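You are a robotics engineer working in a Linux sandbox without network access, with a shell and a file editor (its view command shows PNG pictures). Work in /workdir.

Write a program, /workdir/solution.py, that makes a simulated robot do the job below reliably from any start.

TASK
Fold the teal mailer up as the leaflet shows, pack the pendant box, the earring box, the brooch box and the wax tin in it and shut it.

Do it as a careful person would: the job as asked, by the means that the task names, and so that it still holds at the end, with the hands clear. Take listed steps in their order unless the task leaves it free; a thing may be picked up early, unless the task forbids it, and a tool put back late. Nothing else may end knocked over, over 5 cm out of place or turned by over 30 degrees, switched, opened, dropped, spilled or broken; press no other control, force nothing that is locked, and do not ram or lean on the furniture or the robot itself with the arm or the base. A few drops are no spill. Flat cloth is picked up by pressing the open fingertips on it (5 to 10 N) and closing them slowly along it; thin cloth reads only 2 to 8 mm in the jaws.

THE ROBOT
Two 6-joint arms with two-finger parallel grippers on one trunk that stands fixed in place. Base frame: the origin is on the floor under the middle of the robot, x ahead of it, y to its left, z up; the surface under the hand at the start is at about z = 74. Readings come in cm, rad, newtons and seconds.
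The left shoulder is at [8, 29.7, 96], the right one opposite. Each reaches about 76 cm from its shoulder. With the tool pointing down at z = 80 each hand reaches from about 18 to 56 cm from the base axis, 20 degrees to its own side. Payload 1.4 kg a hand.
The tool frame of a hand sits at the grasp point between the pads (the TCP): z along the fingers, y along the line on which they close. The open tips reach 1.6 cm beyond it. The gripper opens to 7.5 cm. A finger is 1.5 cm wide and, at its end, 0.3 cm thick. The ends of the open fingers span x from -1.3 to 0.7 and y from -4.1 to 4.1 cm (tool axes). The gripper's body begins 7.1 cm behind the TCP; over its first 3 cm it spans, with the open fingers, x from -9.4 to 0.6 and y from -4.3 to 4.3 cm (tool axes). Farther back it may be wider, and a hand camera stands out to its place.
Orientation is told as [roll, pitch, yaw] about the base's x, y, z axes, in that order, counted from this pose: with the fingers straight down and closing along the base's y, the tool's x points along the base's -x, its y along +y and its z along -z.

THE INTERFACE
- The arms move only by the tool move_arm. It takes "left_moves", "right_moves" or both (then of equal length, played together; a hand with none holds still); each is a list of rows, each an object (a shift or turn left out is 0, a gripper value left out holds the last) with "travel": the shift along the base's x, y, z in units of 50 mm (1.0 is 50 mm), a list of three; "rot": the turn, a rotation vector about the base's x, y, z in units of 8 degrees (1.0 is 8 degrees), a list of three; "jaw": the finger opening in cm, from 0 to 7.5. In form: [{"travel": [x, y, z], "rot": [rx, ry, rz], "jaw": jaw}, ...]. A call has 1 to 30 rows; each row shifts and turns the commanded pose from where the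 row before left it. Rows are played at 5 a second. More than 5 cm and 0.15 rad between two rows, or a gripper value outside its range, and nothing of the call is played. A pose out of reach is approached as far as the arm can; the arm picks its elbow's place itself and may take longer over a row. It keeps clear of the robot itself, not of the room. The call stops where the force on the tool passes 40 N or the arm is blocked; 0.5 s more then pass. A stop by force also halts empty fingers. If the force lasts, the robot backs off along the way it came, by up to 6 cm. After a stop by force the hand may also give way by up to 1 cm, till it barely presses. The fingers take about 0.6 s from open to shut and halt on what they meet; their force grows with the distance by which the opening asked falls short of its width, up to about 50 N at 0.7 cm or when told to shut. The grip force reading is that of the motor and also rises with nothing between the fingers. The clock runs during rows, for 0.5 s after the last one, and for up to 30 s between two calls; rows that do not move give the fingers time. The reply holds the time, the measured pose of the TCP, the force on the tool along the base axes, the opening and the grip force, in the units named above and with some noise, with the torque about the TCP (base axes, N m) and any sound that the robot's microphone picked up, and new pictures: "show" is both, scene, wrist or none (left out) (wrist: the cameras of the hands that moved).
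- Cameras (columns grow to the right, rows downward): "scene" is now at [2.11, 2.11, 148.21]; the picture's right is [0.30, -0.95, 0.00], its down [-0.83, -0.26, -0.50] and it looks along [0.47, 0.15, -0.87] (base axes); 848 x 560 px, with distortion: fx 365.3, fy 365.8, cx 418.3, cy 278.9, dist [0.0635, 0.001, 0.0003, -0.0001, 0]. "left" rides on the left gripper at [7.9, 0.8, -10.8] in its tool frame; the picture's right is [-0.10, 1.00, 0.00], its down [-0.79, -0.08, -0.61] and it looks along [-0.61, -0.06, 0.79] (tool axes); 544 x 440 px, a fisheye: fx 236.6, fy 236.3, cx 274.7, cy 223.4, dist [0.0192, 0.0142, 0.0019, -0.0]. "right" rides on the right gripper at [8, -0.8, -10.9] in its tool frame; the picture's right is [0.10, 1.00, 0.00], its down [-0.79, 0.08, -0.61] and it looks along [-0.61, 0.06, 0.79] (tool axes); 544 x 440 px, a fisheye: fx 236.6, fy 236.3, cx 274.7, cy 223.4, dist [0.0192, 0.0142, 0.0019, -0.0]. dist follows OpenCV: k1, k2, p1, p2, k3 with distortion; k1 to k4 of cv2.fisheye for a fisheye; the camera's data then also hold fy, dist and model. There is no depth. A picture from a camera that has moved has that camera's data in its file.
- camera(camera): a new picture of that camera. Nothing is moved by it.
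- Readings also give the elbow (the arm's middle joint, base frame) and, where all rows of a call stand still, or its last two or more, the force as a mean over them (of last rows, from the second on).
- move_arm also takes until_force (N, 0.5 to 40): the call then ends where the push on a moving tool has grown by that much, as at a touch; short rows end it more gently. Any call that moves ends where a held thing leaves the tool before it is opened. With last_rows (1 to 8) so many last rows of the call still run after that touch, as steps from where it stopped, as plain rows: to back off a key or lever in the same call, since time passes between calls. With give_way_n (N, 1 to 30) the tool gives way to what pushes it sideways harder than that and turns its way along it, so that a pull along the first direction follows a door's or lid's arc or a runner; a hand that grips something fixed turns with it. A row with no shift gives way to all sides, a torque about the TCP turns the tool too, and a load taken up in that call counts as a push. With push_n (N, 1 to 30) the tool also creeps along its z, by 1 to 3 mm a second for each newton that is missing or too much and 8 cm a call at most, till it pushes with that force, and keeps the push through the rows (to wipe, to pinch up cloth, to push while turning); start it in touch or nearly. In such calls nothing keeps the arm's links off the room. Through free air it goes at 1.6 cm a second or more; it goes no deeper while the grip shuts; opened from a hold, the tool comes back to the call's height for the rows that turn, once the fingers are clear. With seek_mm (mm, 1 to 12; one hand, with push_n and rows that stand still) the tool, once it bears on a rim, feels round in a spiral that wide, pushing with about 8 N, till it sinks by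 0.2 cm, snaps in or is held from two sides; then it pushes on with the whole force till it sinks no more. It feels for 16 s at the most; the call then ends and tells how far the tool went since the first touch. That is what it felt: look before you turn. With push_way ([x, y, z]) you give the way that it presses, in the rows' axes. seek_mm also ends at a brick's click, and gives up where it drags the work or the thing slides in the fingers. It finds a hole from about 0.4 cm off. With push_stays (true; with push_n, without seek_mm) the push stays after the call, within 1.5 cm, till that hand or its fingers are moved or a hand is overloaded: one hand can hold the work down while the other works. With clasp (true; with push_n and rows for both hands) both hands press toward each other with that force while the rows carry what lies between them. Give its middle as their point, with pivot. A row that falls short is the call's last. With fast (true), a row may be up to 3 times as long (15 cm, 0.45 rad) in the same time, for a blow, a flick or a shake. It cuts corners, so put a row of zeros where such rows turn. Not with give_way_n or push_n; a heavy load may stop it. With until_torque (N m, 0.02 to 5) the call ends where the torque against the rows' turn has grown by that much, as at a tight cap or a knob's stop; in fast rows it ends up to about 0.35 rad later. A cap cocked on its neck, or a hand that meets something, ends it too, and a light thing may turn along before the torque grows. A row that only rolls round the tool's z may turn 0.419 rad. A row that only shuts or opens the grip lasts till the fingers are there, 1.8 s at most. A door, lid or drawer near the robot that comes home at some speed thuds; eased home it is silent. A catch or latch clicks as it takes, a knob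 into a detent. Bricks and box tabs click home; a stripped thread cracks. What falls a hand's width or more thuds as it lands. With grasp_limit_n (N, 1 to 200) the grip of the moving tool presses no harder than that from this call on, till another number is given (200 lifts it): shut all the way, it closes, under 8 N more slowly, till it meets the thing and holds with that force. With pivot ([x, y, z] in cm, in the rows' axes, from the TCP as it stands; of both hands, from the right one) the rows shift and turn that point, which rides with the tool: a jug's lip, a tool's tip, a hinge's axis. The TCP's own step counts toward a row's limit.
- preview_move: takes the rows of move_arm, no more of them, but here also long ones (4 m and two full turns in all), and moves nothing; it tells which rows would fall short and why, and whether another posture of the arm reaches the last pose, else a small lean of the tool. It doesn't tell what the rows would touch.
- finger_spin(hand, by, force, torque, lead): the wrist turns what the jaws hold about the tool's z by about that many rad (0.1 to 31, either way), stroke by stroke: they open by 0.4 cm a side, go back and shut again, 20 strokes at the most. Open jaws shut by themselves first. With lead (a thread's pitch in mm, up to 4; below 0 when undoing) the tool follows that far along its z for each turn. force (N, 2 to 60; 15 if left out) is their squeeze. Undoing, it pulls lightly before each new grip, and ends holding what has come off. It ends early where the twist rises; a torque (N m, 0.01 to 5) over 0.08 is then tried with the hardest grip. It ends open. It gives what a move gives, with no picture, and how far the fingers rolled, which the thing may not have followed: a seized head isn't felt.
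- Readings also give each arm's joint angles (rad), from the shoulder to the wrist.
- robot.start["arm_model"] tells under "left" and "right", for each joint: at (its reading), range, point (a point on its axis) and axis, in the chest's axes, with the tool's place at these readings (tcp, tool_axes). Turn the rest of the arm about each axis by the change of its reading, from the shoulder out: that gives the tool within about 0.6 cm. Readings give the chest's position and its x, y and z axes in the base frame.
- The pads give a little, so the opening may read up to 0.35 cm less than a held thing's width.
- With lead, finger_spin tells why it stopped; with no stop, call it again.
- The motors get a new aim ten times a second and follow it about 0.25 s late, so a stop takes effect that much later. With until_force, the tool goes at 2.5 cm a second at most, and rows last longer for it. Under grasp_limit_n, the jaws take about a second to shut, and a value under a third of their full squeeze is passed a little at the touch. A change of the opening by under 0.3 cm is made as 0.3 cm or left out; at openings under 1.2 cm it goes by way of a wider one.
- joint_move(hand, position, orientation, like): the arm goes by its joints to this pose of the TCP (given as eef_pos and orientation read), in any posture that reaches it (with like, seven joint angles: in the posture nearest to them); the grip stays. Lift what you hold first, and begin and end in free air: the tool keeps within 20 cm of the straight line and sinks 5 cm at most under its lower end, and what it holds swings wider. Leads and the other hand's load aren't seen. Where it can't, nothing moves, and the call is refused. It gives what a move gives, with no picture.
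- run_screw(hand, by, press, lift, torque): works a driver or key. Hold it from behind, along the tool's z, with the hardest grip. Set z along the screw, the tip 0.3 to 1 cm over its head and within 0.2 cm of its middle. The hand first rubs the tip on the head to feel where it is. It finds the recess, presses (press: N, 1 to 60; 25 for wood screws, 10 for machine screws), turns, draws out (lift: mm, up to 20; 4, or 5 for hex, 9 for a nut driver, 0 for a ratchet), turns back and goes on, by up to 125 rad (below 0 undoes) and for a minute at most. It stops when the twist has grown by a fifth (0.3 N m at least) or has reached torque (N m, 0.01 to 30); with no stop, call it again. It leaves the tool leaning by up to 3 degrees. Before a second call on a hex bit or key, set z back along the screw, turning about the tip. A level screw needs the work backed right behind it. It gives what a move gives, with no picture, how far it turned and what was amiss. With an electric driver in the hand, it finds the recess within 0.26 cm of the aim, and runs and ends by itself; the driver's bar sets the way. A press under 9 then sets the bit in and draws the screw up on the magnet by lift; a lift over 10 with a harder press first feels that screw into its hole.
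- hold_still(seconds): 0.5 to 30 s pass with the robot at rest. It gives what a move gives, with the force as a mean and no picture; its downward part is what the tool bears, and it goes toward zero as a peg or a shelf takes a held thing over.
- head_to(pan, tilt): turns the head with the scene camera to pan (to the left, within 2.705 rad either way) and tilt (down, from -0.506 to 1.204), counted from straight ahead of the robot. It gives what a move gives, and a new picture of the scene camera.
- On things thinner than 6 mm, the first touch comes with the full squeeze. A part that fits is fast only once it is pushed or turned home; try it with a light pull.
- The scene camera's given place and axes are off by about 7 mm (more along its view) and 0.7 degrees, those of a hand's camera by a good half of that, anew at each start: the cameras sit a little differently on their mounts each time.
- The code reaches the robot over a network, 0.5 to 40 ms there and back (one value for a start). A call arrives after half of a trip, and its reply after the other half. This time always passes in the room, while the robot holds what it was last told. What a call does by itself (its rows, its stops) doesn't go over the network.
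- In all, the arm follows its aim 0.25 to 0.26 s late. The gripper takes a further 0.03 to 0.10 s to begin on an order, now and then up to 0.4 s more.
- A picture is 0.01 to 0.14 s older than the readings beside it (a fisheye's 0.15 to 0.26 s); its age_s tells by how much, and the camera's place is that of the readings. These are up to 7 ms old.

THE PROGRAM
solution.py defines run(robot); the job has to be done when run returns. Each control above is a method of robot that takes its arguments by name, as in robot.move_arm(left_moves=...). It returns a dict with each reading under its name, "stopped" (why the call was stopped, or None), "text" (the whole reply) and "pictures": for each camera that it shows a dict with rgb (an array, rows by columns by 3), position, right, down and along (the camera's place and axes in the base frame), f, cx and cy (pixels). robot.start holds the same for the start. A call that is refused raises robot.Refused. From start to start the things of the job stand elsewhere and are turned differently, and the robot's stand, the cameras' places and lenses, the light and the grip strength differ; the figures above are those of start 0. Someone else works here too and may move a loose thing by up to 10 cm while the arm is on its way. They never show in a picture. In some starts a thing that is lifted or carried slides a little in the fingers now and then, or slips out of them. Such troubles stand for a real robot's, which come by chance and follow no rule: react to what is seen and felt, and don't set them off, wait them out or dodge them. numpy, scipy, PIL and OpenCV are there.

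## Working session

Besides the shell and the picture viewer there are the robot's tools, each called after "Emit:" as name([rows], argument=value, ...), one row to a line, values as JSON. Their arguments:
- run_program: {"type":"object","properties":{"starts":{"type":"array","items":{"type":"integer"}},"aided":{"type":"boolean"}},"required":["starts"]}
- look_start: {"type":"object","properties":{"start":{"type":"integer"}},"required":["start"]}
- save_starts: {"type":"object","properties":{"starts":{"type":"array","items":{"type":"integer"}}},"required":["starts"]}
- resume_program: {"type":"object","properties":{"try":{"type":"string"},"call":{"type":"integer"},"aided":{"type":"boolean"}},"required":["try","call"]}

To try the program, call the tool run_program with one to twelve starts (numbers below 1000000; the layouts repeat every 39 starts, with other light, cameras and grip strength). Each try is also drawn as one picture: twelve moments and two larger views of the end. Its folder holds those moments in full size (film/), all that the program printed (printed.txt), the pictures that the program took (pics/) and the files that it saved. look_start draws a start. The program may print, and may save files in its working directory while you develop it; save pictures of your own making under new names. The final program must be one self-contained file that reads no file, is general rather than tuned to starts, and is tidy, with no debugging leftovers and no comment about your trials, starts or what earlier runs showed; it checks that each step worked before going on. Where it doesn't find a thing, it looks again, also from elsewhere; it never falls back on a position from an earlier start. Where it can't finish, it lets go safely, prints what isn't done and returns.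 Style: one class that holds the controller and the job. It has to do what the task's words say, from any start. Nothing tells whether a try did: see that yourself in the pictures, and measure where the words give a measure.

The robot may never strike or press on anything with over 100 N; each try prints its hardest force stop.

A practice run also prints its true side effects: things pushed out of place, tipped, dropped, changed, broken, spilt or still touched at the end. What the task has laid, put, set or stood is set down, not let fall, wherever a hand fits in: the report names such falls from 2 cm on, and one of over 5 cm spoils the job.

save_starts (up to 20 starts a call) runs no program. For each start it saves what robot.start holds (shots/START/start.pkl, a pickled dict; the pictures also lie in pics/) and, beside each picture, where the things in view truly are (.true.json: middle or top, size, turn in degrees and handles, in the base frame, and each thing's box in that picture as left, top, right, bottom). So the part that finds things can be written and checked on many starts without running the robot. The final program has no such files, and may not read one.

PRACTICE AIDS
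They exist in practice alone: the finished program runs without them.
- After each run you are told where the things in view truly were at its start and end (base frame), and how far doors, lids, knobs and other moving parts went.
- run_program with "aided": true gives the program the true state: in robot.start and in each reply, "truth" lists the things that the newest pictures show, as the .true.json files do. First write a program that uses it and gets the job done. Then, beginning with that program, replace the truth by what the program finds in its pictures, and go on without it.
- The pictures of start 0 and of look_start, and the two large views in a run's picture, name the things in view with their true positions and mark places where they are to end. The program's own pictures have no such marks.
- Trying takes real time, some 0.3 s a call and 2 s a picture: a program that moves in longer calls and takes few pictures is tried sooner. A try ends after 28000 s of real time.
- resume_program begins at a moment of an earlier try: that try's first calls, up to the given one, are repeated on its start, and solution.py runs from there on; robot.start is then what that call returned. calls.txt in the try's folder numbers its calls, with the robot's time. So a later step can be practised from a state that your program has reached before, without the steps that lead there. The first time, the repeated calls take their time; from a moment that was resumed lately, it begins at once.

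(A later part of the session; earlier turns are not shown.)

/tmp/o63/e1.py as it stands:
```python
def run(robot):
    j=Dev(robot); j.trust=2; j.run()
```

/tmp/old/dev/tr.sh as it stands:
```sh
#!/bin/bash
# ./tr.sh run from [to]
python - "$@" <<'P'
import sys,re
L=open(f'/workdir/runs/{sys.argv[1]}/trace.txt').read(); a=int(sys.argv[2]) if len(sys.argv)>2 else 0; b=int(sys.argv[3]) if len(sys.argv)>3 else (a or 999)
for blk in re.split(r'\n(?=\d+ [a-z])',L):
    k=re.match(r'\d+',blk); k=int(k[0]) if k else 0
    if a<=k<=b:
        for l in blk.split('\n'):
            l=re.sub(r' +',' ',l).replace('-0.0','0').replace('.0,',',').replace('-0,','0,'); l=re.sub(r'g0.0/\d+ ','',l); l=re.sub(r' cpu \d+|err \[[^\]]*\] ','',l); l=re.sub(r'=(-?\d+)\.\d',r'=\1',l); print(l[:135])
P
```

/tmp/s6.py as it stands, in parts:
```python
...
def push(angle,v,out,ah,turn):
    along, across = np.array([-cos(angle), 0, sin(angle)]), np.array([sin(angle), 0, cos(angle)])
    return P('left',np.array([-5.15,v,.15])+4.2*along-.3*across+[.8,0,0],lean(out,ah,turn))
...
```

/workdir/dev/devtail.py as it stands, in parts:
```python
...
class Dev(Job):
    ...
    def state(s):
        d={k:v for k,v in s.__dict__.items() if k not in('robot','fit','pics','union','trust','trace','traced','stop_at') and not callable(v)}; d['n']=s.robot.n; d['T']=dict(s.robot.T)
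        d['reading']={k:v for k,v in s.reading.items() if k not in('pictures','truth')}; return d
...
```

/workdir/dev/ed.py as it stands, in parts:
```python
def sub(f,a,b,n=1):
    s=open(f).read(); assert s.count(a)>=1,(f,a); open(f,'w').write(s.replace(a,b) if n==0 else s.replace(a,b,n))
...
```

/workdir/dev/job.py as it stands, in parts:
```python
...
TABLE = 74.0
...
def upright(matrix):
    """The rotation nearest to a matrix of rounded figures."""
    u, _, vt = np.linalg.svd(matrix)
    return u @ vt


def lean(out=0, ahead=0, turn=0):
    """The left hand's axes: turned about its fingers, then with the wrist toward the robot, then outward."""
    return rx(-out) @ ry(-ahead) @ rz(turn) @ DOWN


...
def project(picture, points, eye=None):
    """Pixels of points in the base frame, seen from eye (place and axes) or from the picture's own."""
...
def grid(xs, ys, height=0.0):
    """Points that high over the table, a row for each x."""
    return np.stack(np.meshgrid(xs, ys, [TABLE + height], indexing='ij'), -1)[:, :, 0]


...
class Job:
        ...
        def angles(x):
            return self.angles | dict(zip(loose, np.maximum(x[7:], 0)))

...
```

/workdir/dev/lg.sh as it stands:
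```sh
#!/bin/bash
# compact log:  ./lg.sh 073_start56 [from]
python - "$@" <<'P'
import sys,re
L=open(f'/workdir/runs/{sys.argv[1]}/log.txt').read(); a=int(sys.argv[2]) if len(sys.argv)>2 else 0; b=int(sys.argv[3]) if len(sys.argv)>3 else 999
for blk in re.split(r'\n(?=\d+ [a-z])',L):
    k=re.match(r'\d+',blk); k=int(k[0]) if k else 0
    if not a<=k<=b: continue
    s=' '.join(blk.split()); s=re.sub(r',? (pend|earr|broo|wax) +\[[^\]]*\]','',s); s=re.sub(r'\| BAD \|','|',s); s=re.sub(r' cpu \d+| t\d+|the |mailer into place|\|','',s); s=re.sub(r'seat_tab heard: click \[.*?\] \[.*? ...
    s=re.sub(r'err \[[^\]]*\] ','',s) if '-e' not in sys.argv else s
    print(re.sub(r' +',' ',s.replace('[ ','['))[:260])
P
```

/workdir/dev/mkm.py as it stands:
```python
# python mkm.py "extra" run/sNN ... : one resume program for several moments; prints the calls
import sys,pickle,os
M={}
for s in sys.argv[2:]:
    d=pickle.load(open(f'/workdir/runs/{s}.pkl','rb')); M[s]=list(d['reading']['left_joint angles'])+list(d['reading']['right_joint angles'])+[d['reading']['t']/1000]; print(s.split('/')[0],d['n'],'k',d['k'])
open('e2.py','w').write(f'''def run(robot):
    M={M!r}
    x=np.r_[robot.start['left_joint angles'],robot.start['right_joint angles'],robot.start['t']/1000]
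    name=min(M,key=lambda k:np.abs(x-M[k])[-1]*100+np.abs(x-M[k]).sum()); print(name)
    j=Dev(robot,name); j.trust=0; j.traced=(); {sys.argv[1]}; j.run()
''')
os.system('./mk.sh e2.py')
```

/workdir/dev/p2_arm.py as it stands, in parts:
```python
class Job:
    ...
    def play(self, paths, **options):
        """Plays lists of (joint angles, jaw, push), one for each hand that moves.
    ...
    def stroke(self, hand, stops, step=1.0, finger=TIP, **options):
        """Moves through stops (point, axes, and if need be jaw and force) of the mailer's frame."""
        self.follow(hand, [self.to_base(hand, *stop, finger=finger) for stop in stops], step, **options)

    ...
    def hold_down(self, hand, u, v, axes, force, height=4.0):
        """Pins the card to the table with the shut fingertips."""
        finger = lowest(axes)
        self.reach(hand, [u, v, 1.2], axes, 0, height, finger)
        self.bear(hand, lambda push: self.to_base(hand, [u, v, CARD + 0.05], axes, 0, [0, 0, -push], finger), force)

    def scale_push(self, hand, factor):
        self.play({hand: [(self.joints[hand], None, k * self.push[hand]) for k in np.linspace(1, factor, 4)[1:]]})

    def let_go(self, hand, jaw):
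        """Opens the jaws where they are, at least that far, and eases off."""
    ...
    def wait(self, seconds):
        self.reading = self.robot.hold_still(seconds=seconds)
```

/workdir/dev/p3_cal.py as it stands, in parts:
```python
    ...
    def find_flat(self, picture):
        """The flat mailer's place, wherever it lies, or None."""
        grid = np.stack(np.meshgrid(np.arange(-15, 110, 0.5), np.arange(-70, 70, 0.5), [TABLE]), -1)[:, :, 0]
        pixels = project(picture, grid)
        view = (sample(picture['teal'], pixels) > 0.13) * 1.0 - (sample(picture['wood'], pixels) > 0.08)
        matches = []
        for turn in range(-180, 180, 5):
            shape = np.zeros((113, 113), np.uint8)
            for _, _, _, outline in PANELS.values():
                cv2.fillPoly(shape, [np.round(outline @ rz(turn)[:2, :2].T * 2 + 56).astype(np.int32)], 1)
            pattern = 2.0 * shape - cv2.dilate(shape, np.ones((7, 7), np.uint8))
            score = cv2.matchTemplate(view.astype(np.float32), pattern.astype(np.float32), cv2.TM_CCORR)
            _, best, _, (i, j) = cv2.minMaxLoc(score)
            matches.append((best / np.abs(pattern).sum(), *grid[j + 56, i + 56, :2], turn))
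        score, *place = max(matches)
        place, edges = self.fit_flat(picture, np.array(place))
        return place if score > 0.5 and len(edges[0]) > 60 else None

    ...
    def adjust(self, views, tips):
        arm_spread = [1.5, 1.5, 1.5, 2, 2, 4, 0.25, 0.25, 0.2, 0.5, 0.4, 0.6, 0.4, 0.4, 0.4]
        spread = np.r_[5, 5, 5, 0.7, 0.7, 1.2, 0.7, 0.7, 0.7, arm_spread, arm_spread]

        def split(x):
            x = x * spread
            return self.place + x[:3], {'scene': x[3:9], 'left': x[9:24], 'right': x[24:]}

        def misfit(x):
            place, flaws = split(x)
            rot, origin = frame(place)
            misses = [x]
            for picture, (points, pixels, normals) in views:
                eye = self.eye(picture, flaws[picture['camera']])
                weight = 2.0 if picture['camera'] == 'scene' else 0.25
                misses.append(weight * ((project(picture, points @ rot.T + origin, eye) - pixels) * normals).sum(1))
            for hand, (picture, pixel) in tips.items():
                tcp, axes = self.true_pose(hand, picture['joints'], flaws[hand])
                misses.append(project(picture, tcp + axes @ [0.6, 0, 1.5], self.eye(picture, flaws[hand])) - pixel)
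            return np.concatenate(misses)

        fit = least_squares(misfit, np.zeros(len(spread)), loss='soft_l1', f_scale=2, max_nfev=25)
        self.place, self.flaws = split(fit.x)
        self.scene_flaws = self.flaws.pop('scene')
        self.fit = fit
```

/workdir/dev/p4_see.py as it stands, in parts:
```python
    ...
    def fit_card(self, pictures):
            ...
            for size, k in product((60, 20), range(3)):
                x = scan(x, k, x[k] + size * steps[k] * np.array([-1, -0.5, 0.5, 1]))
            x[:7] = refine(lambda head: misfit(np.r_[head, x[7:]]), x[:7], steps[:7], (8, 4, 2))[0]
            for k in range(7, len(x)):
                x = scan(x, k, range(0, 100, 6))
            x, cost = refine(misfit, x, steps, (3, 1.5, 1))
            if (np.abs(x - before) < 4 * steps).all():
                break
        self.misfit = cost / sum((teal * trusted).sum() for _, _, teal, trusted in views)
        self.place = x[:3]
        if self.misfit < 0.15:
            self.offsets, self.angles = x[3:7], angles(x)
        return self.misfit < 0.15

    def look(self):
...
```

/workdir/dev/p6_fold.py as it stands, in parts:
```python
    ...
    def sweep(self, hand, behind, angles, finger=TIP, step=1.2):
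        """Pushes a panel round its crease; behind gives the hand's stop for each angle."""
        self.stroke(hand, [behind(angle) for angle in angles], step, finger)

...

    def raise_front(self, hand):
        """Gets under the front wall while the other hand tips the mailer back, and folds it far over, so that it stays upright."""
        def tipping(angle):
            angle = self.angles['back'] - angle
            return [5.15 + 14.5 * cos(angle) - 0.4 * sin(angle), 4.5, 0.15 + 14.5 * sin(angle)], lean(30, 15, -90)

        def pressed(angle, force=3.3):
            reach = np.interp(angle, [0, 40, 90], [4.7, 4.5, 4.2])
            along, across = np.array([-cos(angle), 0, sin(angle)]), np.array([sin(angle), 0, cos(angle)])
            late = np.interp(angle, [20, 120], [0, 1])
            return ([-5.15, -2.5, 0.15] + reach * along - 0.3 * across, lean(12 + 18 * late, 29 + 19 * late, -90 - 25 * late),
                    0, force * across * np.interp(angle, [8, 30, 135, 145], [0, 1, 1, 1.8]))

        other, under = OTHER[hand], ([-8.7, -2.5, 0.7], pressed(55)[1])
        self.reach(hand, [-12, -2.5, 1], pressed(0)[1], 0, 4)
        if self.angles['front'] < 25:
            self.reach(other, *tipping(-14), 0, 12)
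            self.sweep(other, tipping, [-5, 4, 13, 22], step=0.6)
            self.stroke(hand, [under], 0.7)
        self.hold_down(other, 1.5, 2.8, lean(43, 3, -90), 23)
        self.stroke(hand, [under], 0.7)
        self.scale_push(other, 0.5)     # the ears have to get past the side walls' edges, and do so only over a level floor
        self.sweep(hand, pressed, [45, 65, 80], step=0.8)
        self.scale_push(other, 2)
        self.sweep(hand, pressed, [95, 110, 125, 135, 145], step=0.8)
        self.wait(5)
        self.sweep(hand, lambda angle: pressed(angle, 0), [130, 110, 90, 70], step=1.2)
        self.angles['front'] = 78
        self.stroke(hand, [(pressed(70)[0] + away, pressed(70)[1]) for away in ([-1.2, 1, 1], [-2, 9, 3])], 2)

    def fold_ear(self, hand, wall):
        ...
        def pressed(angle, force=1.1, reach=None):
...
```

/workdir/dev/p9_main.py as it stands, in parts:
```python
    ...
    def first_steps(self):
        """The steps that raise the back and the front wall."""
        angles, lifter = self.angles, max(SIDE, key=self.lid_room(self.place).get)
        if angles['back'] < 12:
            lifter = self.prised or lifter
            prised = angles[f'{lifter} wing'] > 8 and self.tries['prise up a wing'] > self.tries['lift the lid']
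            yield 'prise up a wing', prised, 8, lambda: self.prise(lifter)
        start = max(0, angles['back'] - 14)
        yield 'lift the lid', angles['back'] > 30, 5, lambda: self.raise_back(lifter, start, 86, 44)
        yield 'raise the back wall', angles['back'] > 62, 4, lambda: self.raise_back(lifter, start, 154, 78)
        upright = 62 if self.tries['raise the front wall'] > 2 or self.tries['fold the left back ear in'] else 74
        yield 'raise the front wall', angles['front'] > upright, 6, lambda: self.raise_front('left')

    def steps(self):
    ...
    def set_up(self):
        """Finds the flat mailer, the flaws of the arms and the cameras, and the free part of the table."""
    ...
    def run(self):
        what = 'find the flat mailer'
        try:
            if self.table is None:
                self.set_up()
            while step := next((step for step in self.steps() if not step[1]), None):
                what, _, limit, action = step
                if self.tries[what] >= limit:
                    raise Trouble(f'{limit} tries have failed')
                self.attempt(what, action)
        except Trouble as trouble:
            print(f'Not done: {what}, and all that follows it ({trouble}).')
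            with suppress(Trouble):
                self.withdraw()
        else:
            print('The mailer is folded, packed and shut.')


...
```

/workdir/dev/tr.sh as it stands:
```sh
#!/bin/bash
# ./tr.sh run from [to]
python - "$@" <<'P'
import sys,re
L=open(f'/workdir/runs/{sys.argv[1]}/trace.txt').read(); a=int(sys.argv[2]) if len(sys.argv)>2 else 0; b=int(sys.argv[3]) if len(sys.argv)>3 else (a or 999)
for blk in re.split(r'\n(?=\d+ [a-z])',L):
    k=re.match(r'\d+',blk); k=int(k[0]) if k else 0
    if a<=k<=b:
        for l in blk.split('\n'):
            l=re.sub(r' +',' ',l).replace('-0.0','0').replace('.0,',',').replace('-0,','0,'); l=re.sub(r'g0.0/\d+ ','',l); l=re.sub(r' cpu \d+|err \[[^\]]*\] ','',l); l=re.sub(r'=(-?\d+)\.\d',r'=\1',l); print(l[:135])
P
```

```bash
cd /workdir/dev; python - <<'P'
from ed import *
sub('p6_fold.py',"""        self.hold_down(other, 1.5, 2.8, lean(43, 3, -90), 23)
        self.stroke(hand, [under], 0.7)
        self.scale_push(other, 0.5)     # the ears have to get past the side walls' edges, and do so only over a level floor
        self.sweep(hand, pressed, [45, 65, 80], step=0.8)
        self.scale_push(other, 2)
        self.sweep(hand, pressed, [95, 110, 125, 135, 145], step=0.8)
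        self.wait(5)
        self.sweep(hand, lambda angle: pressed(angle, 0), [130, 110, 90, 70], step=1.2)
        self.angles['front'] = 78
        self.stroke(hand, [(pressed(70)[0] + away, pressed(70)[1]) for away in ([-1.2, 1, 1], [-2, 9, 3])], 2)
""","""        self.hold_down(other, pin, 2.8, lean(43, 3, -90), 23)
        self.stroke(hand, [under], 0.7)
        self.sweep(hand, pressed, [angle for angle in (45, 65, 80, 95, 110, 125, 135) if angle < far] + [far], step=0.8)
        self.wait(5)
        self.sweep(hand, lambda angle: pressed(angle, 0), np.linspace(far - 15, rest - 8, 4), step=1.2)
        self.angles['front'] = rest
        point, axes = pressed(rest - 8)[:2]
        self.stroke(hand, [(point + away, axes) for away in ([-1.2, 1, 1], [-2, 9, 3])], 2)
""")
sub('p6_fold.py','''    def raise_front(self, hand):
        """Gets under the front wall while the other hand tips the mailer back, and folds it far over, so that it stays upright."""
''','''    def raise_front(self, hand, pin, far, rest):
        """Gets under the front wall, while the other hand tips the mailer back at first, and folds it that far, to stay at rest.

        The floor is pinned at u = pin: the farther ahead, the better it stays down, but the less room the wall has.
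        """
''')
sub('p2_arm.py','''    def scale_push(self, hand, factor):
        self.play({hand: [(self.joints[hand], None, k * self.push[hand]) for k in np.linspace(1, factor, 4)[1:]]})

''','')
sub('p9_main.py',"""        yield 'raise the front wall', angles['front'] > upright, 6, lambda: self.raise_front('left')
""","""        yield 'lift the front wall', angles['front'] > 42, 5, lambda: self.raise_front('left', -0.6, 102, 56)
        yield 'raise the front wall', angles['front'] > upright, 6, lambda: self.raise_front('left', 1.5, 145, 78)
""")
P
python mkm.py "j.traced=('front wall',); j.stop_at='ear in'" 108_start134/s15 108_start149/s11 108_start145/s13
```

```text
108_start134 206 k 15
108_start149 193 k 11
108_start145 193 k 13
```

Emit:
resume_program(try="108_start134", call=206, aided=true)

```text
start 134: the program ran to its end; ended at 541 s after 52 calls; force stops 0; side effects: none; picture: runs/114_start134/film.png
truly, at the start (base frame, cm): teal mailer middle [28.9, 11.1, 74.1], turned -119.0 degrees; pendant box middle [22.5, 32.2, 74.9], turned 115.0 degrees; teal mailer inside top [29.2, 10.9, 74.3], turned -119.0 degrees; earring box middle [42.9, -29.2, 74.9], turned -37.0 degrees; brooch box middle [32.9, -21.6, 74.9], turned 106.0 degrees; wax tin middle [29.9, 33.5, 74.8], turned -177.0 degrees; teal mailer left outer wall middle [34.4, 21.2, 74.1], turned to -0.0 degrees (shut 90.0, open 0.0); teal mailer left wall top middle [35.8, 23.9, 74.1], turned to -0.0 degrees (shut 90.0, open 0.0); teal mailer right back ear middle [30.5, -1.9, 74.1], turned to 0.0 degrees (shut 90.0, open 0.0); teal mailer left front ear middle [27.3, 24.2, 74.1], turned to -0.0 degrees (shut 90.0, open 0.0); teal mailer left inner wall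 middle [37.2, 26.4, 74.1], turned to -0.0 degrees (shut 90.0, open 0.0); teal mailer right lid wing middle [37.9, -4.7, 74.1], turned to 0.0 degrees (shut 90.0, open 0.0); teal mailer left back ear middle [40.7, 16.9, 74.1], turned to 0.0 degrees (shut 90.0, open 0.0); teal mailer right wall top middle [22.0, -1.6, 74.1], turned to -0.0 degrees (shut 90.0, open 0.0); teal mailer right outer wall middle [23.4, 1.0, 74.1], turned to -0.0 degrees (shut 90.0, open 0.0); teal mailer right inner wall middle [20.6, -4.1, 74.1], turned to -0.0 degrees (shut 90.0, open 0.0)
truly, at the end (base frame, cm): teal mailer middle [41.6, -0.3, 74.1], turned -95.0 degrees; pendant box middle [48.4, 29.5, 74.9], turned -118.0 degrees; teal mailer inside top [42.0, -0.3, 74.3], turned -95.0 degrees; earring box middle [42.9, -29.2, 74.9], turned -37.0 degrees; brooch box middle [34.9, -31.9, 74.9], turned 88.0 degrees; wax tin middle [40.7, 33.9, 74.8], turned 173.0 degrees; teal mailer right inner wall middle [40.2, -17.6, 74.3], turned to 0.0 degrees (shut 90.0, open 0.0); teal mailer left inner wall middle [43.0, 17.0, 74.2], turned to -0.0 degrees (shut 90.0, open 0.0); teal mailer left front ear middle [36.9, 10.8, 76.6], turned to -4.6 degrees (shut 90.0, open 0.0); teal mailer right front ear middle [35.1, -10.5, 76.6], turned to -4.6 degrees (shut 90.0, open 0.0); teal mailer left wall top middle [42.8, 14.1, 74.2], turned to 0.3 degrees (shut 90.0, open 0.0); teal mailer right wall top middle [40.5, -14.7, 74.2], turned to -0.1 degrees (shut 90.0, open 0.0); teal mailer left outer wall middle [42.6, 11.2, 74.2], turned to 0.2 degrees (shut 90.0, open 0.0); teal mailer right outer wall middle [40.7, -11.8, 74.2], turned to 0.9 degrees (shut 90.0, open 0.0); teal mailer right lid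 wing middle [49.0, -10.5, 84.1], turned to 15.4 degrees (shut 90.0, open 0.0); teal mailer left lid wing middle [51.0, 8.6, 83.9], turned to 0.0 degrees (shut 90.0, open 0.0)
truly, parts that move: teal mailer left outer wall turns from 90 (shut) to 0 (open) degrees: -0 at the start, -0 to 0.2 on the way, 0.2 at the end; teal mailer left wall top turns from 90 (shut) to 0 (open) degrees: -0 at the start, -0 to 0.4 on the way, 0.3 at the end; teal mailer right back ear turns from 90 (shut) to 0 (open) degrees: 0 at the start, -1.1 to 0 on the way, -1 at the end; teal mailer left front ear turns from 90 (shut) to 0 (open) degrees: -0 at the start, -16.9 to 1.2 on the way, -4.6 at the end; teal mailer left inner wall turns from 90 (shut) to 0 (open) degrees: -0 at the start, -0 to -0 on the way, -0 at the end; teal mailer right lid wing turns from 90 (shut) to 0 (open) degrees: 0 at the start, 0 to 15.5 on the way, 15.4 at the end; teal mailer left back ear turns from 90 (shut) to 0 (open) degrees: 0 at the start, -1.1 to 0 on the way, -1.1 at the end; teal mailer right wall top turns from 90 (shut) to 0 (open) degrees: -0 at the start, -0.1 to -0 on the way, -0.1 at the end
108_start134/s15
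Not done: fold the left back ear in, and all that follows it (stop here).
```

Emit:
resume_program(try="108_start149", call=193, aided=true)

```text
start 149: the program ran to its end; ended at 459 s after 52 calls; force stops 0; side effects: none; picture: runs/115_start149/film.png
truly, at the start (base frame, cm): teal mailer middle [35.3, 8.8, 74.1], turned -117.0 degrees; pendant box middle [27.6, 31.5, 74.9], turned -25.0 degrees; teal mailer inside top [35.6, 8.6, 74.3], turned -117.0 degrees; earring box middle [47.7, -18.9, 74.9], turned 81.0 degrees; brooch box middle [39.2, -19.9, 74.9], turned 76.0 degrees; wax tin middle [55.4, 19.8, 74.8], turned 99.0 degrees; teal mailer left front ear middle [33.4, 21.8, 74.1], turned to -0.0 degrees (shut 90.0, open 0.0); teal mailer left outer wall middle [40.6, 19.0, 74.1], turned to -0.0 degrees (shut 90.0, open 0.0); teal mailer left wall top middle [41.9, 21.6, 74.1], turned to -0.0 degrees (shut 90.0, open 0.0); teal mailer left inner wall middle [43.3, 24.2, 74.1], turned to -0.0 degrees (shut 90.0, open 0.0); teal mailer front wall middle [28.4, 12.3, 74.1], turned to 0.0 degrees (shut 90.0, open 0.0); teal mailer right inner wall middle [27.3, -6.7, 74.1], turned to -0.0 degrees (shut 90.0, open 0.0); teal mailer right wall top middle [28.6, -4.1, 74.1], turned to -0.0 degrees (shut 90.0, open 0.0); teal mailer right outer wall middle [30.0, -1.5, 74.1], turned to -0.0 degrees (shut 90.0, open 0.0); teal mailer right front ear middle [23.6, 2.8, 74.1], turned to -0.0 degrees (shut 90.0, open 0.0); teal mailer right back ear middle [37.2, -4.3, 74.1], turned to 0.0 degrees (shut 90.0, open 0.0)
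truly, at the end (base frame, cm): teal mailer middle [42.9, -0.2, 74.1], turned -94.0 degrees; pendant box middle [49.2, 30.0, 74.9], turned 89.0 degrees; teal mailer inside top [43.3, -0.3, 74.3], turned -94.0 degrees; earring box middle [48.1, -31.9, 74.9], turned 88.0 degrees; brooch box middle [38.0, -31.9, 74.9], turned 94.0 degrees; wax tin middle [39.2, 34.1, 74.8], turned 109.0 degrees; teal mailer right inner wall middle [41.6, -17.6, 74.2], turned to -0.0 degrees (shut 90.0, open 0.0); teal mailer left front ear middle [38.0, 10.9, 76.6], turned to -6.1 degrees (shut 90.0, open 0.0); teal mailer left inner wall middle [44.2, 17.1, 74.2], turned to -0.0 degrees (shut 90.0, open 0.0); teal mailer right front ear middle [36.4, -10.5, 76.6], turned to -6.1 degrees (shut 90.0, open 0.0); teal mailer right wall top middle [41.8, -14.7, 74.2], turned to 0.3 degrees (shut 90.0, open 0.0); teal mailer left wall top middle [44.0, 14.2, 74.2], turned to -0.0 degrees (shut 90.0, open 0.0); teal mailer right outer wall middle [42.0, -11.7, 74.2], turned to 0.1 degrees (shut 90.0, open 0.0); teal mailer left outer wall middle [43.8, 11.2, 74.2], turned to 0.0 degrees (shut 90.0, open 0.0); teal mailer right lid wing middle [50.7, -10.5, 83.9], turned to 0.2 degrees (shut 90.0, open 0.0); teal mailer left lid wing middle [51.6, 8.6, 84.1], turned to 17.6 degrees (shut 90.0, open 0.0)
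truly, parts that move: teal mailer left front ear turns from 90 (shut) to 0 (open) degrees: -0 at the start, -18.5 to 0.1 on the way, -6.1 at the end; teal mailer left outer wall turns from 90 (shut) to 0 (open) degrees: -0 at the start, -0 to 0.1 on the way, 0 at the end; teal mailer left wall top turns from 90 (shut) to 0 (open) degrees: -0 at the start, -0 to -0 on the way, -0 at the end; teal mailer left inner wall turns from 90 (shut) to 0 (open) degrees: -0 at the start, -0 to -0 on the way, -0 at the end; teal mailer front wall turns from 90 (shut) to 0 (open) degrees: 0 at the start, 0 to 142.9 on the way, 82.9 at the end; teal mailer right inner wall turns from 90 (shut) to 0 (open) degrees: -0 at the start, -0 to -0 on the way, -0 at the end; teal mailer right wall top turns from 90 (shut) to 0 (open) degrees: -0 at the start, -0 to 0.4 on the way, 0.3 at the end; teal mailer right outer wall turns from 90 (shut) to 0 (open) degrees: -0 at the start, -0 to 0.8 on the way, 0.1 at the end
108_start149/s11
Not done: fold the left back ear in, and all that follows it (stop here).
```

```bash
cd /workdir/dev; for r in $(ls ../runs | tail -2); do echo == $r;  ./tr.sh $r 1 40 | cut -c1-200 | tail -32; done
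```

```text
== 114_start134
16 lift the front wall
 208 travel l -11.9,-2.7,1.0 e0.1,-0.2,0.0 F-1,1,2 back=76
 210 travel r 5.3,4.7,14.7 e0,0.2,0.1 F-1,0,1 lid=3 Rwing=15
 212 raise_ r 13.8,4.5,11.6 e0,0,0.1 F-3,-1,-0 back=70 41.1 -0.6 -5.0
 214 raise_ l -8.7,-2.5,0.8 e0,0,0.1 F-1,0,0 
 216 travel r -0.5,2.6,1.8 e0,0.1,0.2 F0,-2,2 back=68
 218 bear r -0.2,2.4,0.6 e0.3,0,-0.1 F1,1,7 front=9 41.3 -0.3 -5.0
 220 bear r -0.6,2.9,-0.1 e0,0.5,-0.8 F0,1,18 front=16
 222 raise_ l -9,-2.4,0.6 e-0.3,0.1,-0.1 F-1,0,1 o -0.6,3,-0.1 F1,1,18 
 224 raise_ l -5.1,-2.4,3.7 e-0.6,0.1,-0.6 F-5,2,2 o -0.6,3,-0.1 F1,0,17 front=78
 227 raise_ l -8.3,-2.5,3.4 e0.1,0,0.1 F-1,1,0 o -0.6,3,-0.1 F1,0,18 front=43
 229 raise_ l -10.3,6.4,6.3 e0,-0.1,0.0 F1,-2,-2 o -0.6,3,-0.1 F1,0,16 
 [235] t496 P[41.7 0.7 -3.2] | front=40 back=67? | BAD pend [-0.5 0.7 0.2], earr [ 1.4 0.3 -0.8], broo [1.3 0.1 1.1], wax [-0.6 0.4 0. 
17 raise the front wall
 237 travel l -12,-2.5,1.1 e0,0,0.1 F0,0,0 
 239 travel r 1.4,2.5,1.7 e-0.1,0.1,0.1 F0,1,0 
 241 bear r 1.2,2.7,0.3 e-0.4,0.3,-0.4 F-1,0,6 
 243 bear r 0.7,3.2,-0.3 e-0.8,0.7,-1.0 F-2,-2,25 
 245 raise_ l -8.7,-2.5,0.8 e0,0,0.1 F-1,0,0 o 0.7,3.2,-0.3 F-2,-2,24 
 247 raise_ l -2.2,-2.2,2.7 e-0.3,0.3,-0.1 F-13,4,11 o 0.9,3.1,-0.3 F-2,-3,25 front=140 LfrontE=-11 RfrontE=-11 41.6 -0.3 -5.0
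 250 raise_ l -6.9,-2.5,4.2 e0,0,0.1 F2,-2,-1 o 0.9,3.1,-0.3 F-2,-5,26 front=82 LfrontE=-4 RfrontE=-4
 252 raise_ l -8.8,6.4,7.2 e0.1,-0.1,0.1 F1,-1,-1 o 0.9,3.1,-0.3 F-2,-5,25 
 [258] t541 P[42.1 0.7 -3. ] | front=81? LfrontE=-5 RfrontE=-5 | BAD pend [-0.5 0.7 1.2], earr [1.3 0.3 0.8], broo [1.3 0.1 0.7], wax [

== 115_start149
12 lift the front wall
 195 travel l -12.1,-2.4,1.1 e-0.1,0.1,0.1 F-1,1,1 back=76
 197 travel r 4.9,4.5,14.7 e0,0,0.0 F0,0,-0 lid=3 Lwing=17
 199 raise_ r 13.6,4.6,11.9 e0.1,0.1,0.1 F-3,-1,-0 back=70 42.7 -0.4 -4.0
 201 raise_ l -8.8,-2.5,0.9 e-0.1,0,0.2 F0,1,0 
 203 travel r -0.4,2.5,1.8 e0.2,0.1,0.2 F0,0,2 front=1
 205 bear r -0.3,2.4,0.6 e0.2,0,-0.1 F2,0,7 front=10 43.0 -0.1 -4.0
 207 bear r -0.7,3,-0.1 e-0.1,0.5,-0.8 F1,1,20 front=15
 209 raise_ l -9.2,-2.3,0.5 e-0.5,0.2,-0.2 F-1,-2,-2 o -0.7,3,-0.1 F0,0,20 
 211 raise_ l -4.8,-2.2,4.1 e-0.3,0.3,-0.2 F-5,0,2 o -0.7,2.9,-0.1 F1,1,19 front=88
 214 raise_ l -8.4,-2.5,3.3 e0,0,0.1 F0,2,1 o -0.7,2.9,-0.1 F0,1,20 front=49
 216 raise_ l -10.5,6.6,6.3 e-0.1,0.1,0.0 F0,-2,-1 o -0.7,2.9,-0.1 F0,2,19 
 [222] t415 P[42.3 0.7 -3. ] | front=45 back=70? | BAD earr [1.1 0.1 1.6], broo [ 1. -0.1 0.2] | fit 0.021
13 raise the front wall
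 224 travel l -12.2,-2.5,1.3 e-0.2,0,0.3 F-1,2,1 
 226 travel r 1.7,2.5,1.7 e0.1,0.1,0.1 F0,0,1 
 228 bear r 1.4,2.7,0.4 e-0.2,0.3,-0.3 F-2,-2,10 
 230 bear r 1,3,0 e-0.6,0.5,-0.7 F-2,-3,22 
 232 raise_ l -8.8,-2.5,1.0 e-0.1,0,0.3 F-1,0,1 o 1,3,0 F-1,-2,21 
 234 raise_ l -2.1,-2.3,2.9 e-0.2,0.2,0.1 F-12,0,12 o 1,2.9,0 F-3,-1,22 front=141 LfrontE=-11 RfrontE=-11
 237 raise_ l -7,-2.4,4.3 e-0.1,0.1,0.1 F0,0,-1 o 1,2.9,0 F-1,-2,22 front=82 LfrontE=-6 RfrontE=-6
 239 raise_ l -9.1,6.6,7.2 e-0.2,0.1,0.1 F2,-1,-2 o 1,2.9,0 F0,-2,21 
 [245] t459 P[42.4 0.7 -3. ] | front=82? LfrontE=-6 RfrontE=-6 | BAD LfrontE 0/-6, RfrontE 0/-6, earr [1.2 0.1 0.6], broo [ 1.1 -0.1 0.
```

```bash
cd /workdir/dev; python - <<'P'
from ed import *
sub('p9_main.py',"angles['front'] > 42, 5, lambda: self.raise_front('left', -0.6, 102, 56)","angles['front'] > 35, 5, lambda: self.raise_front('left', -0.6, 108, 52)")
P
./lg.sh 108_start143 22 34; ./tr.sh 108_start143 24 26; cat devtail.py | head -120
```

```text
22 roll left wall in [526] click [542] P[41.7 -0.2 0. ] LfrontE=89 LbackE=89 Louter=90 Ltop=82 Linner=97 BAD Ltop 90/82, Rtop 99/93, Linner 90/97 fit 0.019
23 press left tab home [550] P[41.7 -0.3 0.1] LfrontE=87? Ltop=94 Linner=85 BAD Rtop 100/93, Linner 90/85 fit 0.019
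24 pack pendant box wrist pendant box was [47.9 31. 90.2] got [48. 31. 90.5] true [47.5 31.1 -89.1] [558] pack stopped in row 10 (left hand): held thing left tool; commanded pose is now measured one [-0.1, 0.2, -1.9] [0.5, -0.3, 0.6] TROUBLE a move was cut sho
25 lay things ready #4 wrist pendant box was [38.6 20.4 86. ] got [38.6 20.6 85.9] true [38.4 20.4 -94.1] [580] P[41.9 -0.3 0. ] BAD Rtop 100/93, Linner 90/85 fit 0.029
26 pack pendant box #1 wrist pendant box was [47.9 30.9 89.6] got [47.9 30.9 89.8] true [47.5 31. -90.1] [588] pack stopped in row 15 (left hand): held thing left tool; commanded pose is now measured one [-0.1, -0.2, 0.1] [0.2, -1.5, -0.5] TROUBLE a move was c
27 lay things ready #5 wrist pendant box was [39.6 16.9 89.4] got [39.7 17. 89.3] true [39.5 16.9 -90.1] [609] P[41.9 -0.3 -0. ] LfrontE=89 BAD Rtop 100/93, Linner 90/85 fit 0.029
28 pack pendant box #2 wrist pendant box was [47.9 31. 90.4] got [47.9 31. 90.2] true [47.5 31.1 -90.1] [625] P[42. -0.3 -0.3] LfrontE=87? BAD Rtop 100/93, Linner 90/85 fit 0.029
29 pack earring box wrist earring box was [48.3 -31.1 90. ] got [48. -31. 90.4] true [48.8 -30.7 -91.1] [641] P[42. -0.2 -0.1] BAD Rtop 100/93, Linner 90/85 fit 0.028
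30 pack brooch box wrist brooch box was [38.3 -30.9 88.9] got [38. -30.8 91. ] true [38.9 -30.7 -90.1] [657] P[42. -0.2 -0.1] BAD Rtop 100/93, Linner 90/85 fit 0.027
31 pack wax tin wrist wax tin was [38.1 33.1 27.4] got [38. 33. 32.9] true [37.6 32.9 119.9] [665] pack stopped in row 5 (left hand): held thing left tool; commanded pose is now measured one [0.9, -0.1, -0.1] [0.1, -0.8, -0.6] TROUBLE a move was cut short (sto
32 pack wax tin #1 wrist wax tin was [38.2 30.6 -79.3] got [38.2 30.6 -0. ] true [37.9 30.5 113.9] [687] P[42. -0.2 -0.1] BAD Rtop 100/93, Linner 90/85 fit 0.027
33 fold left wing in [725] P[42.2 -0.3 -1.1] Lwing=83 BAD Rtop 100/93, Linner 90/85 fit 0.037
34 fold right wing in [763] P[42.5 -0.3 -0.2] Rwing=85 BAD Rtop 100/93 fit 0.039
24 pack the pendant box
 551 travel l 6.1,31.4,7.9 e0,0.1,-0.1 g7.5/0 F-2,-1,1 
 wrist pendant box was [47.9 31. 90.2] got [48. 31. 90.5] true [ 47.5 31.1 -89.1]
 554 pick l 6.1,31.3,3.7 e0.1,0.1,-0.1 g7.5/0 F0,-1,1 
 555 pick l 6.1,31.3,0.6 e0,0,-0.1 g7.5/0 F-1,0,2 
 556 pick l 6.1,31.4,0.6 e0,0.1,-0.1 g5.6/14 F-1,0,-1 
 557 pick l 6,31.3,3.8 e-0.1,0,-0.3 g5.6/14 F1,0,-2 
 [558] pack stopped in row 10 (left hand): the held thing left the tool; the commanded pose is now the measured one [-0.1, 0.2, -1.9] [
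 558 pack l -3.2,20,5.9 e0,0,0 g5.3/0 F0,0,-2 
 TROUBLE a move was cut short (stopped in row 10 (left hand): the held thing left the tool; the commanded pose is now t pack:1405 > fol
 559 let_go l -3.2,20.1,5.9 e0,0,0 g6.1/0 F1,0,-0 
 [565] t930 P[41.9 -0.3 0. ] | back=90? | BAD Rtop 100/93, Linner 90/85, broo [-0.7 -0.1 1. ] | fit 0.030
25 lay the things ready #4
 566 travel l -3,20.6,8.1 e-0.2,-0.1,0.1 g7.5/0 F-1,0,0 
 wrist pendant box was [38.6 20.4 86. ] got [38.6 20.6 85.9] true [ 38.4 20.4 -94.1]
 569 pick l -2.9,20.7,3.6 e-0.2,-0.1,0.0 g7.5/0 F-2,0,1 
 570 pick l -2.8,20.8,0.7 e0,-0.1,0.1 g7.5/0 F0,0,2 
 571 pick l -2.8,20.8,0.6 e-0.1,0,0.1 g5.6/15 F0,0,0 
 572 pick l -2.8,20.8,3.9 e-0.1,0,0 g5.6/14 F0,0,-1 
 573 set_as l 6.6,31.3,4.1 e-0.1,0,0.2 g5.6/15 F-2,0,0 
 574 set_do l 6.6,31.3,0.8 e0,0,0.2 g5.6/15 F0,0,-1 
 575 set_do l 6.6,31.2,3.6 e-0.1,-0.1,0.0 g6.4/0 F1,0,-2 
 [580] t953 P[41.9 -0.3 0. ] | | BAD Rtop 100/93, Linner 90/85, broo [-0.7 -0.1 -0.4] | fit 0.029
26 pack the pendant box #1
 581 travel l 5.8,31.2,8.2 e0,0.1,0.2 g7.4/0 F-1,0,0 
 wrist pendant box was [47.9 30.9 89.6] got [47.9 30.9 89.8] true [ 47.5 31. -90.1]
 584 pick l 5.7,31.2,3.8 e0,0,0.1 g7.4/0 F1,0,2 
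 585 pick l 5.7,31.2,0.8 e-0.1,0,0.1 g7.4/0 F0,1,1 
 586 pick l 5.7,31.2,0.8 e0,0.1,0.0 g5.5/15 F0,0,0 
 587 pick l 5.7,31.1,4.0 e-0.1,-0.1,0 g5.5/15 F1,0,0 
 [588] pack stopped in row 15 (left hand): the held thing left the tool; the commanded pose is now the measured one [-0.1, -0.2, 0.1] [
 588 pack l -1.4,13.5,8.8 e0,0,0 g3.8/0 F0,0,0 
 TROUBLE a move was cut short (stopped in row 15 (left hand): the held thing left the tool; the commanded pose is now t pack:1405 > fol
 589 let_go l -1.4,13.5,8.8 e0,0,0 g4.6/0 F-1,1,0 
 [594] t975 P[41.9 -0.3 0. ] | | BAD Rtop 100/93, Linner 90/85, broo [-0.7 -0.2 -0.6] | fit 0.029

import pickle, time, traceback
np.set_printoptions(precision=2, suppress=True, linewidth=200)
SHORT={'front wall':'front','back wall':'back','lid':'lid','tuck flap':'tuck'}
for _h in SIDE:
    for _a,_b in (('front ear',)*2,('back ear',)*2,('outer wall','outer'),('wall top','top'),('inner wall','inner'),('lid wing','wing')): SHORT[f'{_h} {_a}']=f'{_h} {_b}'
LOGF=open('log.txt','w',buffering=1)
TRF=open('trace.txt','w',buffering=1)
def trace(*a): print(*a,file=TRF)
def log(*a): print(*a,file=LOGF); trace(*a)
short=lambda k:k.replace('left ','L').replace('right ','R').replace(' ear','E')
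class Spy:
    def __init__(s,rb): s.rb=rb; s.start=rb.start; s.Refused=rb.Refused; s.n=0; s.T={}; s.fresh=set(); s.see(rb.start)
    def see(s,r):
        if 'truth' in r:
            s.fresh=set()
            for t in r['truth']:
                k=t['name'].replace('teal mailer ',''); k=SHORT.get(k,k); s.T[k]=t; s.fresh.add(k)
            if 'back' not in s.fresh and {'lid','teal mailer'}<=s.fresh:
                m=s.T['teal mailer']; d=rz(-m['yaw']-90)@np.subtract(s.T['lid']['centre'],m['centre']); l=s.T['lid']['now']
                s.T['back']=dict(now=round(np.degrees(np.arctan2(d[2],d[0]-5.15)-np.arctan2(4.98*sin(l),5.32+4.98*cos(l))),1),fake=1); s.fresh.add('back')
            ears=[s.T[k]['centre'][2]-74.15 for k in('left front ear','right front ear') if k in s.fresh]
            if 'front' not in s.fresh and ears and max(ears)<2.3:
                s.T['front']=dict(now=round(np.degrees(np.arcsin(max(ears)/2.75)),1),fake=1); s.fresh.add('front')
    def __getattr__(s,k):
        f=getattr(s.rb,k)
        def g(**kw):
            r=f(**kw); s.n+=1; s.see(r)
            ex=[l[:150] for l in r['text'].split('\n') if l and not l.startswith(('stops so far','t:','left_','right_','chest','head','left joints','right joints'))] if k!='camera' else []
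            if ex or r['stopped']:
                st=[x.name for x in traceback.extract_stack() if x.name not in('g','play','follow','stroke','<lambda>','attempt','run')]
                log(f'  [{s.n}]',st[-1],*(ex or [r['stopped']]),r['left_force'],r['right_force'])
            return r
        return g
class Dev(Job):
    trust=False; trace=False; stop_at=None; traced=()
    def __init__(s,robot,state=None):
        spy=Spy(robot); Job.__init__(s,spy); s.k=0; s.last={}
        if state:
            d=pickle.load(open('/workdir/runs/'+state+'.pkl','rb')); spy.n=d.pop('n'); spy.T.update(d.pop('T',{})); s.__dict__.update(d)
            for h in SIDE:
                was=s.read_pose(h); keep=s.reading; s.reading=robot.start; now=s.read_pose(h); s.reading=keep
                if np.linalg.norm(now[0]-was[0])>.3: log('aim shifted',h,(now[0]-was[0]).round(1)); s.aim[h]=(s.aim[h][0]+now[0]-was[0],now[1]@was[1].T@s.aim[h][1])
            s.reading=robot.start
    def state(s):
        d={k:v for k,v in s.__dict__.items() if k not in('robot','fit','pics','union','trust','trace','traced','stop_at') and not callable(v)}; d['n']=s.robot.n; d['T']=dict(s.robot.T)
        d['reading']={k:v for k,v in s.reading.items() if k not in('pictures','truth')}; return d
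    def save(s,name): pickle.dump(s.state(),open(name+'.pkl','wb'))
    def A(s,*names):
        T=s.robot.T; return ' '.join(f"{short(k)}={T[k]['now']}" for k in names if k in s.robot.fresh)
    def tplace(s,fresh=None):
        T=s.robot.T; fresh=fresh or s.robot.fresh; m=T['teal mailer']; ang={k:T[k]['now'] for k in PANELS if k in T and 'now' in T[k]}; poses=fold(ang)
        A=[[0,0]];B=[m['centre'][:2]]
        C={'front':(-7.82,0),'back':(7.81,0),'lid':(15.45,0),'tuck':(22.76,0),**{f'{h} {n}':(u,v*g) for h,g in SIDE.items() for n,u,v in(('outer',0,11.48),('top',0,14.47),('inner',0,17.4))}}
        for k,c in C.items():
            if k in fresh and 'fake' not in T[k] and PANELS[k][0] in fresh|{'floor'}: A.append((poses[k][0]@[*c,.15]+poses[k][1])[:2]); B.append(T[k]['centre'][:2])
        A=np.array(A);B=np.array(B); a=A-A.mean(0); b=B-B.mean(0)
        yaw=np.degrees(np.arctan2((a[:,0]*b[:,1]-a[:,1]*b[:,0]).sum(),(a*b).sum())) if len(A)>2 else m['yaw']+90
        return np.r_[m['centre'][:2],yaw]
    def note(s,h):
        names=[x.name for x in traceback.extract_stack()]
        if s.trace==2 and 'park' not in names: s.robot.camera(camera='scene'); fresh=s.robot.fresh
        else: fresh=set()
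        if 'park' in names and 'let_go' not in names: return
        T=s.robot.T; seen=s.__dict__.setdefault('seen',{})
        ch=[k for k in PANELS if k in fresh and 'now' in T[k] and abs(T[k]['now']-seen.get(k,0))>1.5]
        for k in ch: seen[k]=T[k]['now']
        pl=()
        if 'teal mailer' in T:
            m=T['teal mailer']; pl=(*m['centre'][:2],m['yaw']+90); old=s.__dict__.get('pl',(0,0,0)); pl=s.__dict__.update(pl=pl) or pl if np.abs(np.subtract(pl,old)*[1,1,.15]).max()>.25 else ()
        st=[x for x in traceback.extract_stack() if x.name not in('note','play','follow','stroke','sweep','reach')][-1]
        V=lambda a,n=1:','.join(f'{x:.{n}f}' for x in a); o=OTHER[h]; q=s.true_pose(h,s.joints[h]); t=s.hand_pose(h); lag=np.diag([1,SIDE[h],1])@rz(-s.place[2])@(t[0]+t[1]@TIP-q[0]-q[1]@TIP)
        trace(f" {s.robot.n} {st.name[:6]} {h[0]} {V(s.where(h))} e{V(lag)} g{s.reading[h+'_finger_gap']:.1f}/{s.reading[h+'_gripper_force']:.0f} F{V(s.reading[h+'_force'],0)}"+(f" o {V(s.where(o))} F{V(s.reading[o+'_force'],0)}" if s.push[o].any() else ''),s.A(*ch),*pl)
    def snap(s,cam='scene'):
        p=Job.snap(s,cam); s.__dict__.setdefault('pics',[]).append(p); s.__dict__.setdefault('union',set()).update(s.robot.fresh); s.pics=s.pics[-3:]
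        return p
    def pack_pics(s,pics): return [{k:(cv2.imencode('.png',v)[1] if k=='rgb' else v) for k,v in p.items() if k not in('teal','wood','card','balanced')} for p in pics]
    def find_thing(s,p,name,near=(50,0),within=70):
        r=Job.find_thing(s,p,name,near,within)
        if within<10:
            t=s.robot.T.get(name); tr=None if t is None else np.r_[t['centre'][:2],t['yaw']]+s.off
            pickle.dump(dict(s.state(),pics=s.pack_pics([p]),name=name,near=near,got=r,true=tr),open(f'pick{s.k:02}.pkl','wb'))
            log('  wrist',name,'was',near.round(1),'got',r if r is None else r.round(1),'true',tr if tr is None else tr.round(1))
        return r
    def look(s):
        s.union=set(); before=s.state(); before.update(place=s.place.copy(),angles=dict(s.angles),backdrop=dict(s.backdrop)); t=time.process_time(); err=None
        if s.trust==2:
            s.wait(0.5); [s.evidence(s.snap(c)) for c in('scene',*SIDE)]; s.misfit=0
        else:
            try: Job.look(s)
            except Trouble as e: err=e
        T=s.robot.T; U=s.union; tr={k:T[k]['now'] for k in CREASES if k in U}; tp=None; o=''
        if 'teal mailer' in U:
            tp=s.tplace(U)
            if 'off' not in s.__dict__: s.off=wrap(s.place-tp)
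            tp=tp+s.off; o=f' err {wrap(s.place-tp).round(1)}'
        things={k:np.r_[T[k]['centre'][:2],T[k]['yaw']]+s.off for k in THINGS if k in U}
        rec=dict(before,pics=s.pack_pics(s.pics),true_angles=tr,true_place=tp,true_things=things,T=dict(T),got=(s.place.copy(),dict(s.angles),dict(s.things)))
        pickle.dump(rec,open(f'rec{s.k:02}.pkl','wb'))
        ch=[k for k in CREASES if abs(tr.get(k,s.angles[k])-s.last.get(k,0))>2.5]
        for k in ch: s.last[k]=tr.get(k,s.angles[k])
        o+=' | '+' '.join(f'{short(k)}={s.last[k]:.0f}'+'?'*(k not in tr) for k in ch)
        if s.trust!=2:
            bad=[f'{short(k)} {s.angles[k]:.0f}/{tr[k]:.0f}' for k in tr if abs(tr[k]-s.angles[k])>5]
            if not s.packed:
                bad+=[f'{k[:4]} none' for k in THINGS if k not in s.things]
                bad+=[f'{k[:4]} {d.round(1)}' for k in things if k in s.things for d in [np.r_[(s.things[k]-things[k])[:2],((s.things[k]-things[k])[2]+90)%180-90 if k!='wax tin' else 0]] if (np.abs(d)>[.6,.6,8]).any()]
            if bad: o+=' | BAD '+', '.join(bad)
            o+=f' | fit {s.misfit:.3f} cpu {time.process_time()-t:.0f}'+(' FAILED' if err else '')
        if s.trust:
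            s.place=tp; s.angles={**(before['angles'] if s.trust==2 else s.angles),**tr}; s.things.update(things)
        elif err: raise err
        s.save(f's{s.k:02}')
        log(f'   [{s.robot.n}] t{s.reading["t"]:.0f} P{s.place.round(1)}'+o)
    def attempt(s,what,action):
        if s.stop_at and (s.k>=s.stop_at if isinstance(s.stop_at,int) else s.stop_at in what): raise Trouble('stop here')
        s.k+=1; log(f'{s.k} {what}'+f' #{s.tries[what]}'*(s.tries[what]>0))
        def act():
            try: action()
            except Trouble as e:
```

```bash
cd /workdir/dev; cat mk.sh e1.py; python - <<'P'
from ed import *
sub('p3_cal.py',"""        self.scene_flaws = self.flaws.pop('scene')
        self.fit = fit
""","""        self.scene_flaws = self.flaws.pop('scene')
""")
sub('p3_cal.py',"""        grid = np.stack(np.meshgrid(np.arange(-15, 110, 0.5), np.arange(-70, 70, 0.5), [TABLE]), -1)[:, :, 0]
        pixels = project(picture, grid)
""","""        points = grid(np.arange(-15, 110, 0.5), np.arange(-70, 70, 0.5)).transpose(1, 0, 2)
        pixels = project(picture, points)
""")
sub('p3_cal.py',"*grid[j + 56, i + 56, :2]","*points[j + 56, i + 56, :2]")
sub('p4_see.py',"""        self.misfit = cost / sum((teal * trusted).sum() for _, _, teal, trusted in views)
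        self.place = x[:3]
        if self.misfit < 0.15:
            self.offsets, self.angles = x[3:7], angles(x)
        return self.misfit < 0.15
""","""        mismatch = cost / sum((teal * trusted).sum() for _, _, teal, trusted in views)
        self.place = x[:3]
        if mismatch < 0.15:
            self.offsets, self.angles = x[3:7], angles(x)
        return mismatch < 0.15
""")
sub('p9_main.py',"""            if self.table is None:
                self.set_up()
""","""            self.set_up()
""")
sub('devtail.py',"    def state(s):","    def set_up(s):\n        if s.table is None: Job.set_up(s)\n    def state(s):")
P
grep -n "outline" p*.py | cut -c1-150; tail -c 200 p3_cal.py | cat -A | tail -4; head -c 100 p4_see.py | cat -A; awk 'length>130{print FILENAME": "FNR": "length}' p[0-9]_*.py
```

```text
#!/bin/sh
cd /workdir/dev; cat p[0-9]_*.py > job.py; (cat job.py devtail.py $1; echo; echo "run=guarded(run)") > ../solution.py; python -c "compile(open('/workdir/solution.py').read(),'s','exec')"
def run(robot):
    j=Dev(robot); j.trust=0; j.traced=('front wall','ear in','lift the left','lift the right','crease','roll','wing in','tuck','shut'); j.run()
p1_head.py:29:# The mailer's left half: name -> (parent, hinge runs along, hinge's place, outline when flat).
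p1_head.py:114:    """All panels: name -> (parent, point on the hinge, axis that folds it up, anticlockwise outline)."""
p1_head.py:124:        for key, (parent, point, axis, outline) in shapes.items():
p1_head.py:125:            if cv2.contourArea(outline.astype(np.float32), oriented=True) < 0:
p1_head.py:126:                outline = outline[::-1]
p1_head.py:127:            panels[key] = (parent, np.array(point, float), np.array(axis, float), outline)
p1_head.py:134:    for number, (_, _, _, outline) in enumerate(PANELS.values()):
p1_head.py:135:        for a, b in zip(outline, np.roll(outline, -1, 0)):
p1_head.py:148:    for number, (_, _, _, outline) in enumerate(PANELS.values()):
p1_head.py:149:        cv2.fillPoly(plan, [np.round(10 * outline + 300).astype(np.int32)], number)
p1_head.py:229:    for outlines, value in [(shape[None], 255) for shape in shapes] + [(streaks, 0)] * (len(streaks) > 0):
p1_head.py:230:        cv2.fillPoly(canvas, ((outlines - [columns.start, rows.start]) * 48 + 16.5).astype(np.int32), value, shift=4)
p1_head.py:245:def outline(name, spot, height):
p3_cal.py:58:        """Fits the flat mailer's outline, by its place or by the viewpoint. Gives the place and the edges seen."""
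p3_cal.py:87:            for _, _, _, outline in PANELS.values():
p3_cal.py:88:                cv2.fillPoly(shape, [np.round(outline @ rz(turn)[:2, :2].T * 2 + 56).astype(np.int32)], 1)
p3_cal.py:129:        """Finds the mailer, and from its outline in all cameras the flaws of the arms and cameras."""
p4_see.py:49:            top, foot = (project(picture, outline(name, spot, floor + z)) for z in (height, 0))
p5_move.py:10:                corners = outline(name, spot, THINGS[name][2])
p7_pack.py:36:        """The outline of the table's part that the mailer and the hands still need."""
        fit = least_squares(misfit, np.zeros(len(spread)), loss='soft_l1', f_scale=2, max_nfev=25)$
        self.place, self.flaws = split(fit.x)$
        self.scene_flaws = self.flaws.pop('scene')$
$
$
    # ---- looking ----$
$
    def survey(self, picture):$
        """Finds the table's near edge and p1_head.py: 45: 132
p2_arm.py: 245: 134
p5_move.py: 46: 131
p5_move.py: 75: 131
p6_fold.py: 43: 131
p6_fold.py: 177: 135
p6_fold.py: 183: 143
p6_fold.py: 198: 141
p6_fold.py: 206: 151
p6_fold.py: 231: 133
p7_pack.py: 56: 135
p7_pack.py: 58: 133
p7_pack.py: 105: 164
```

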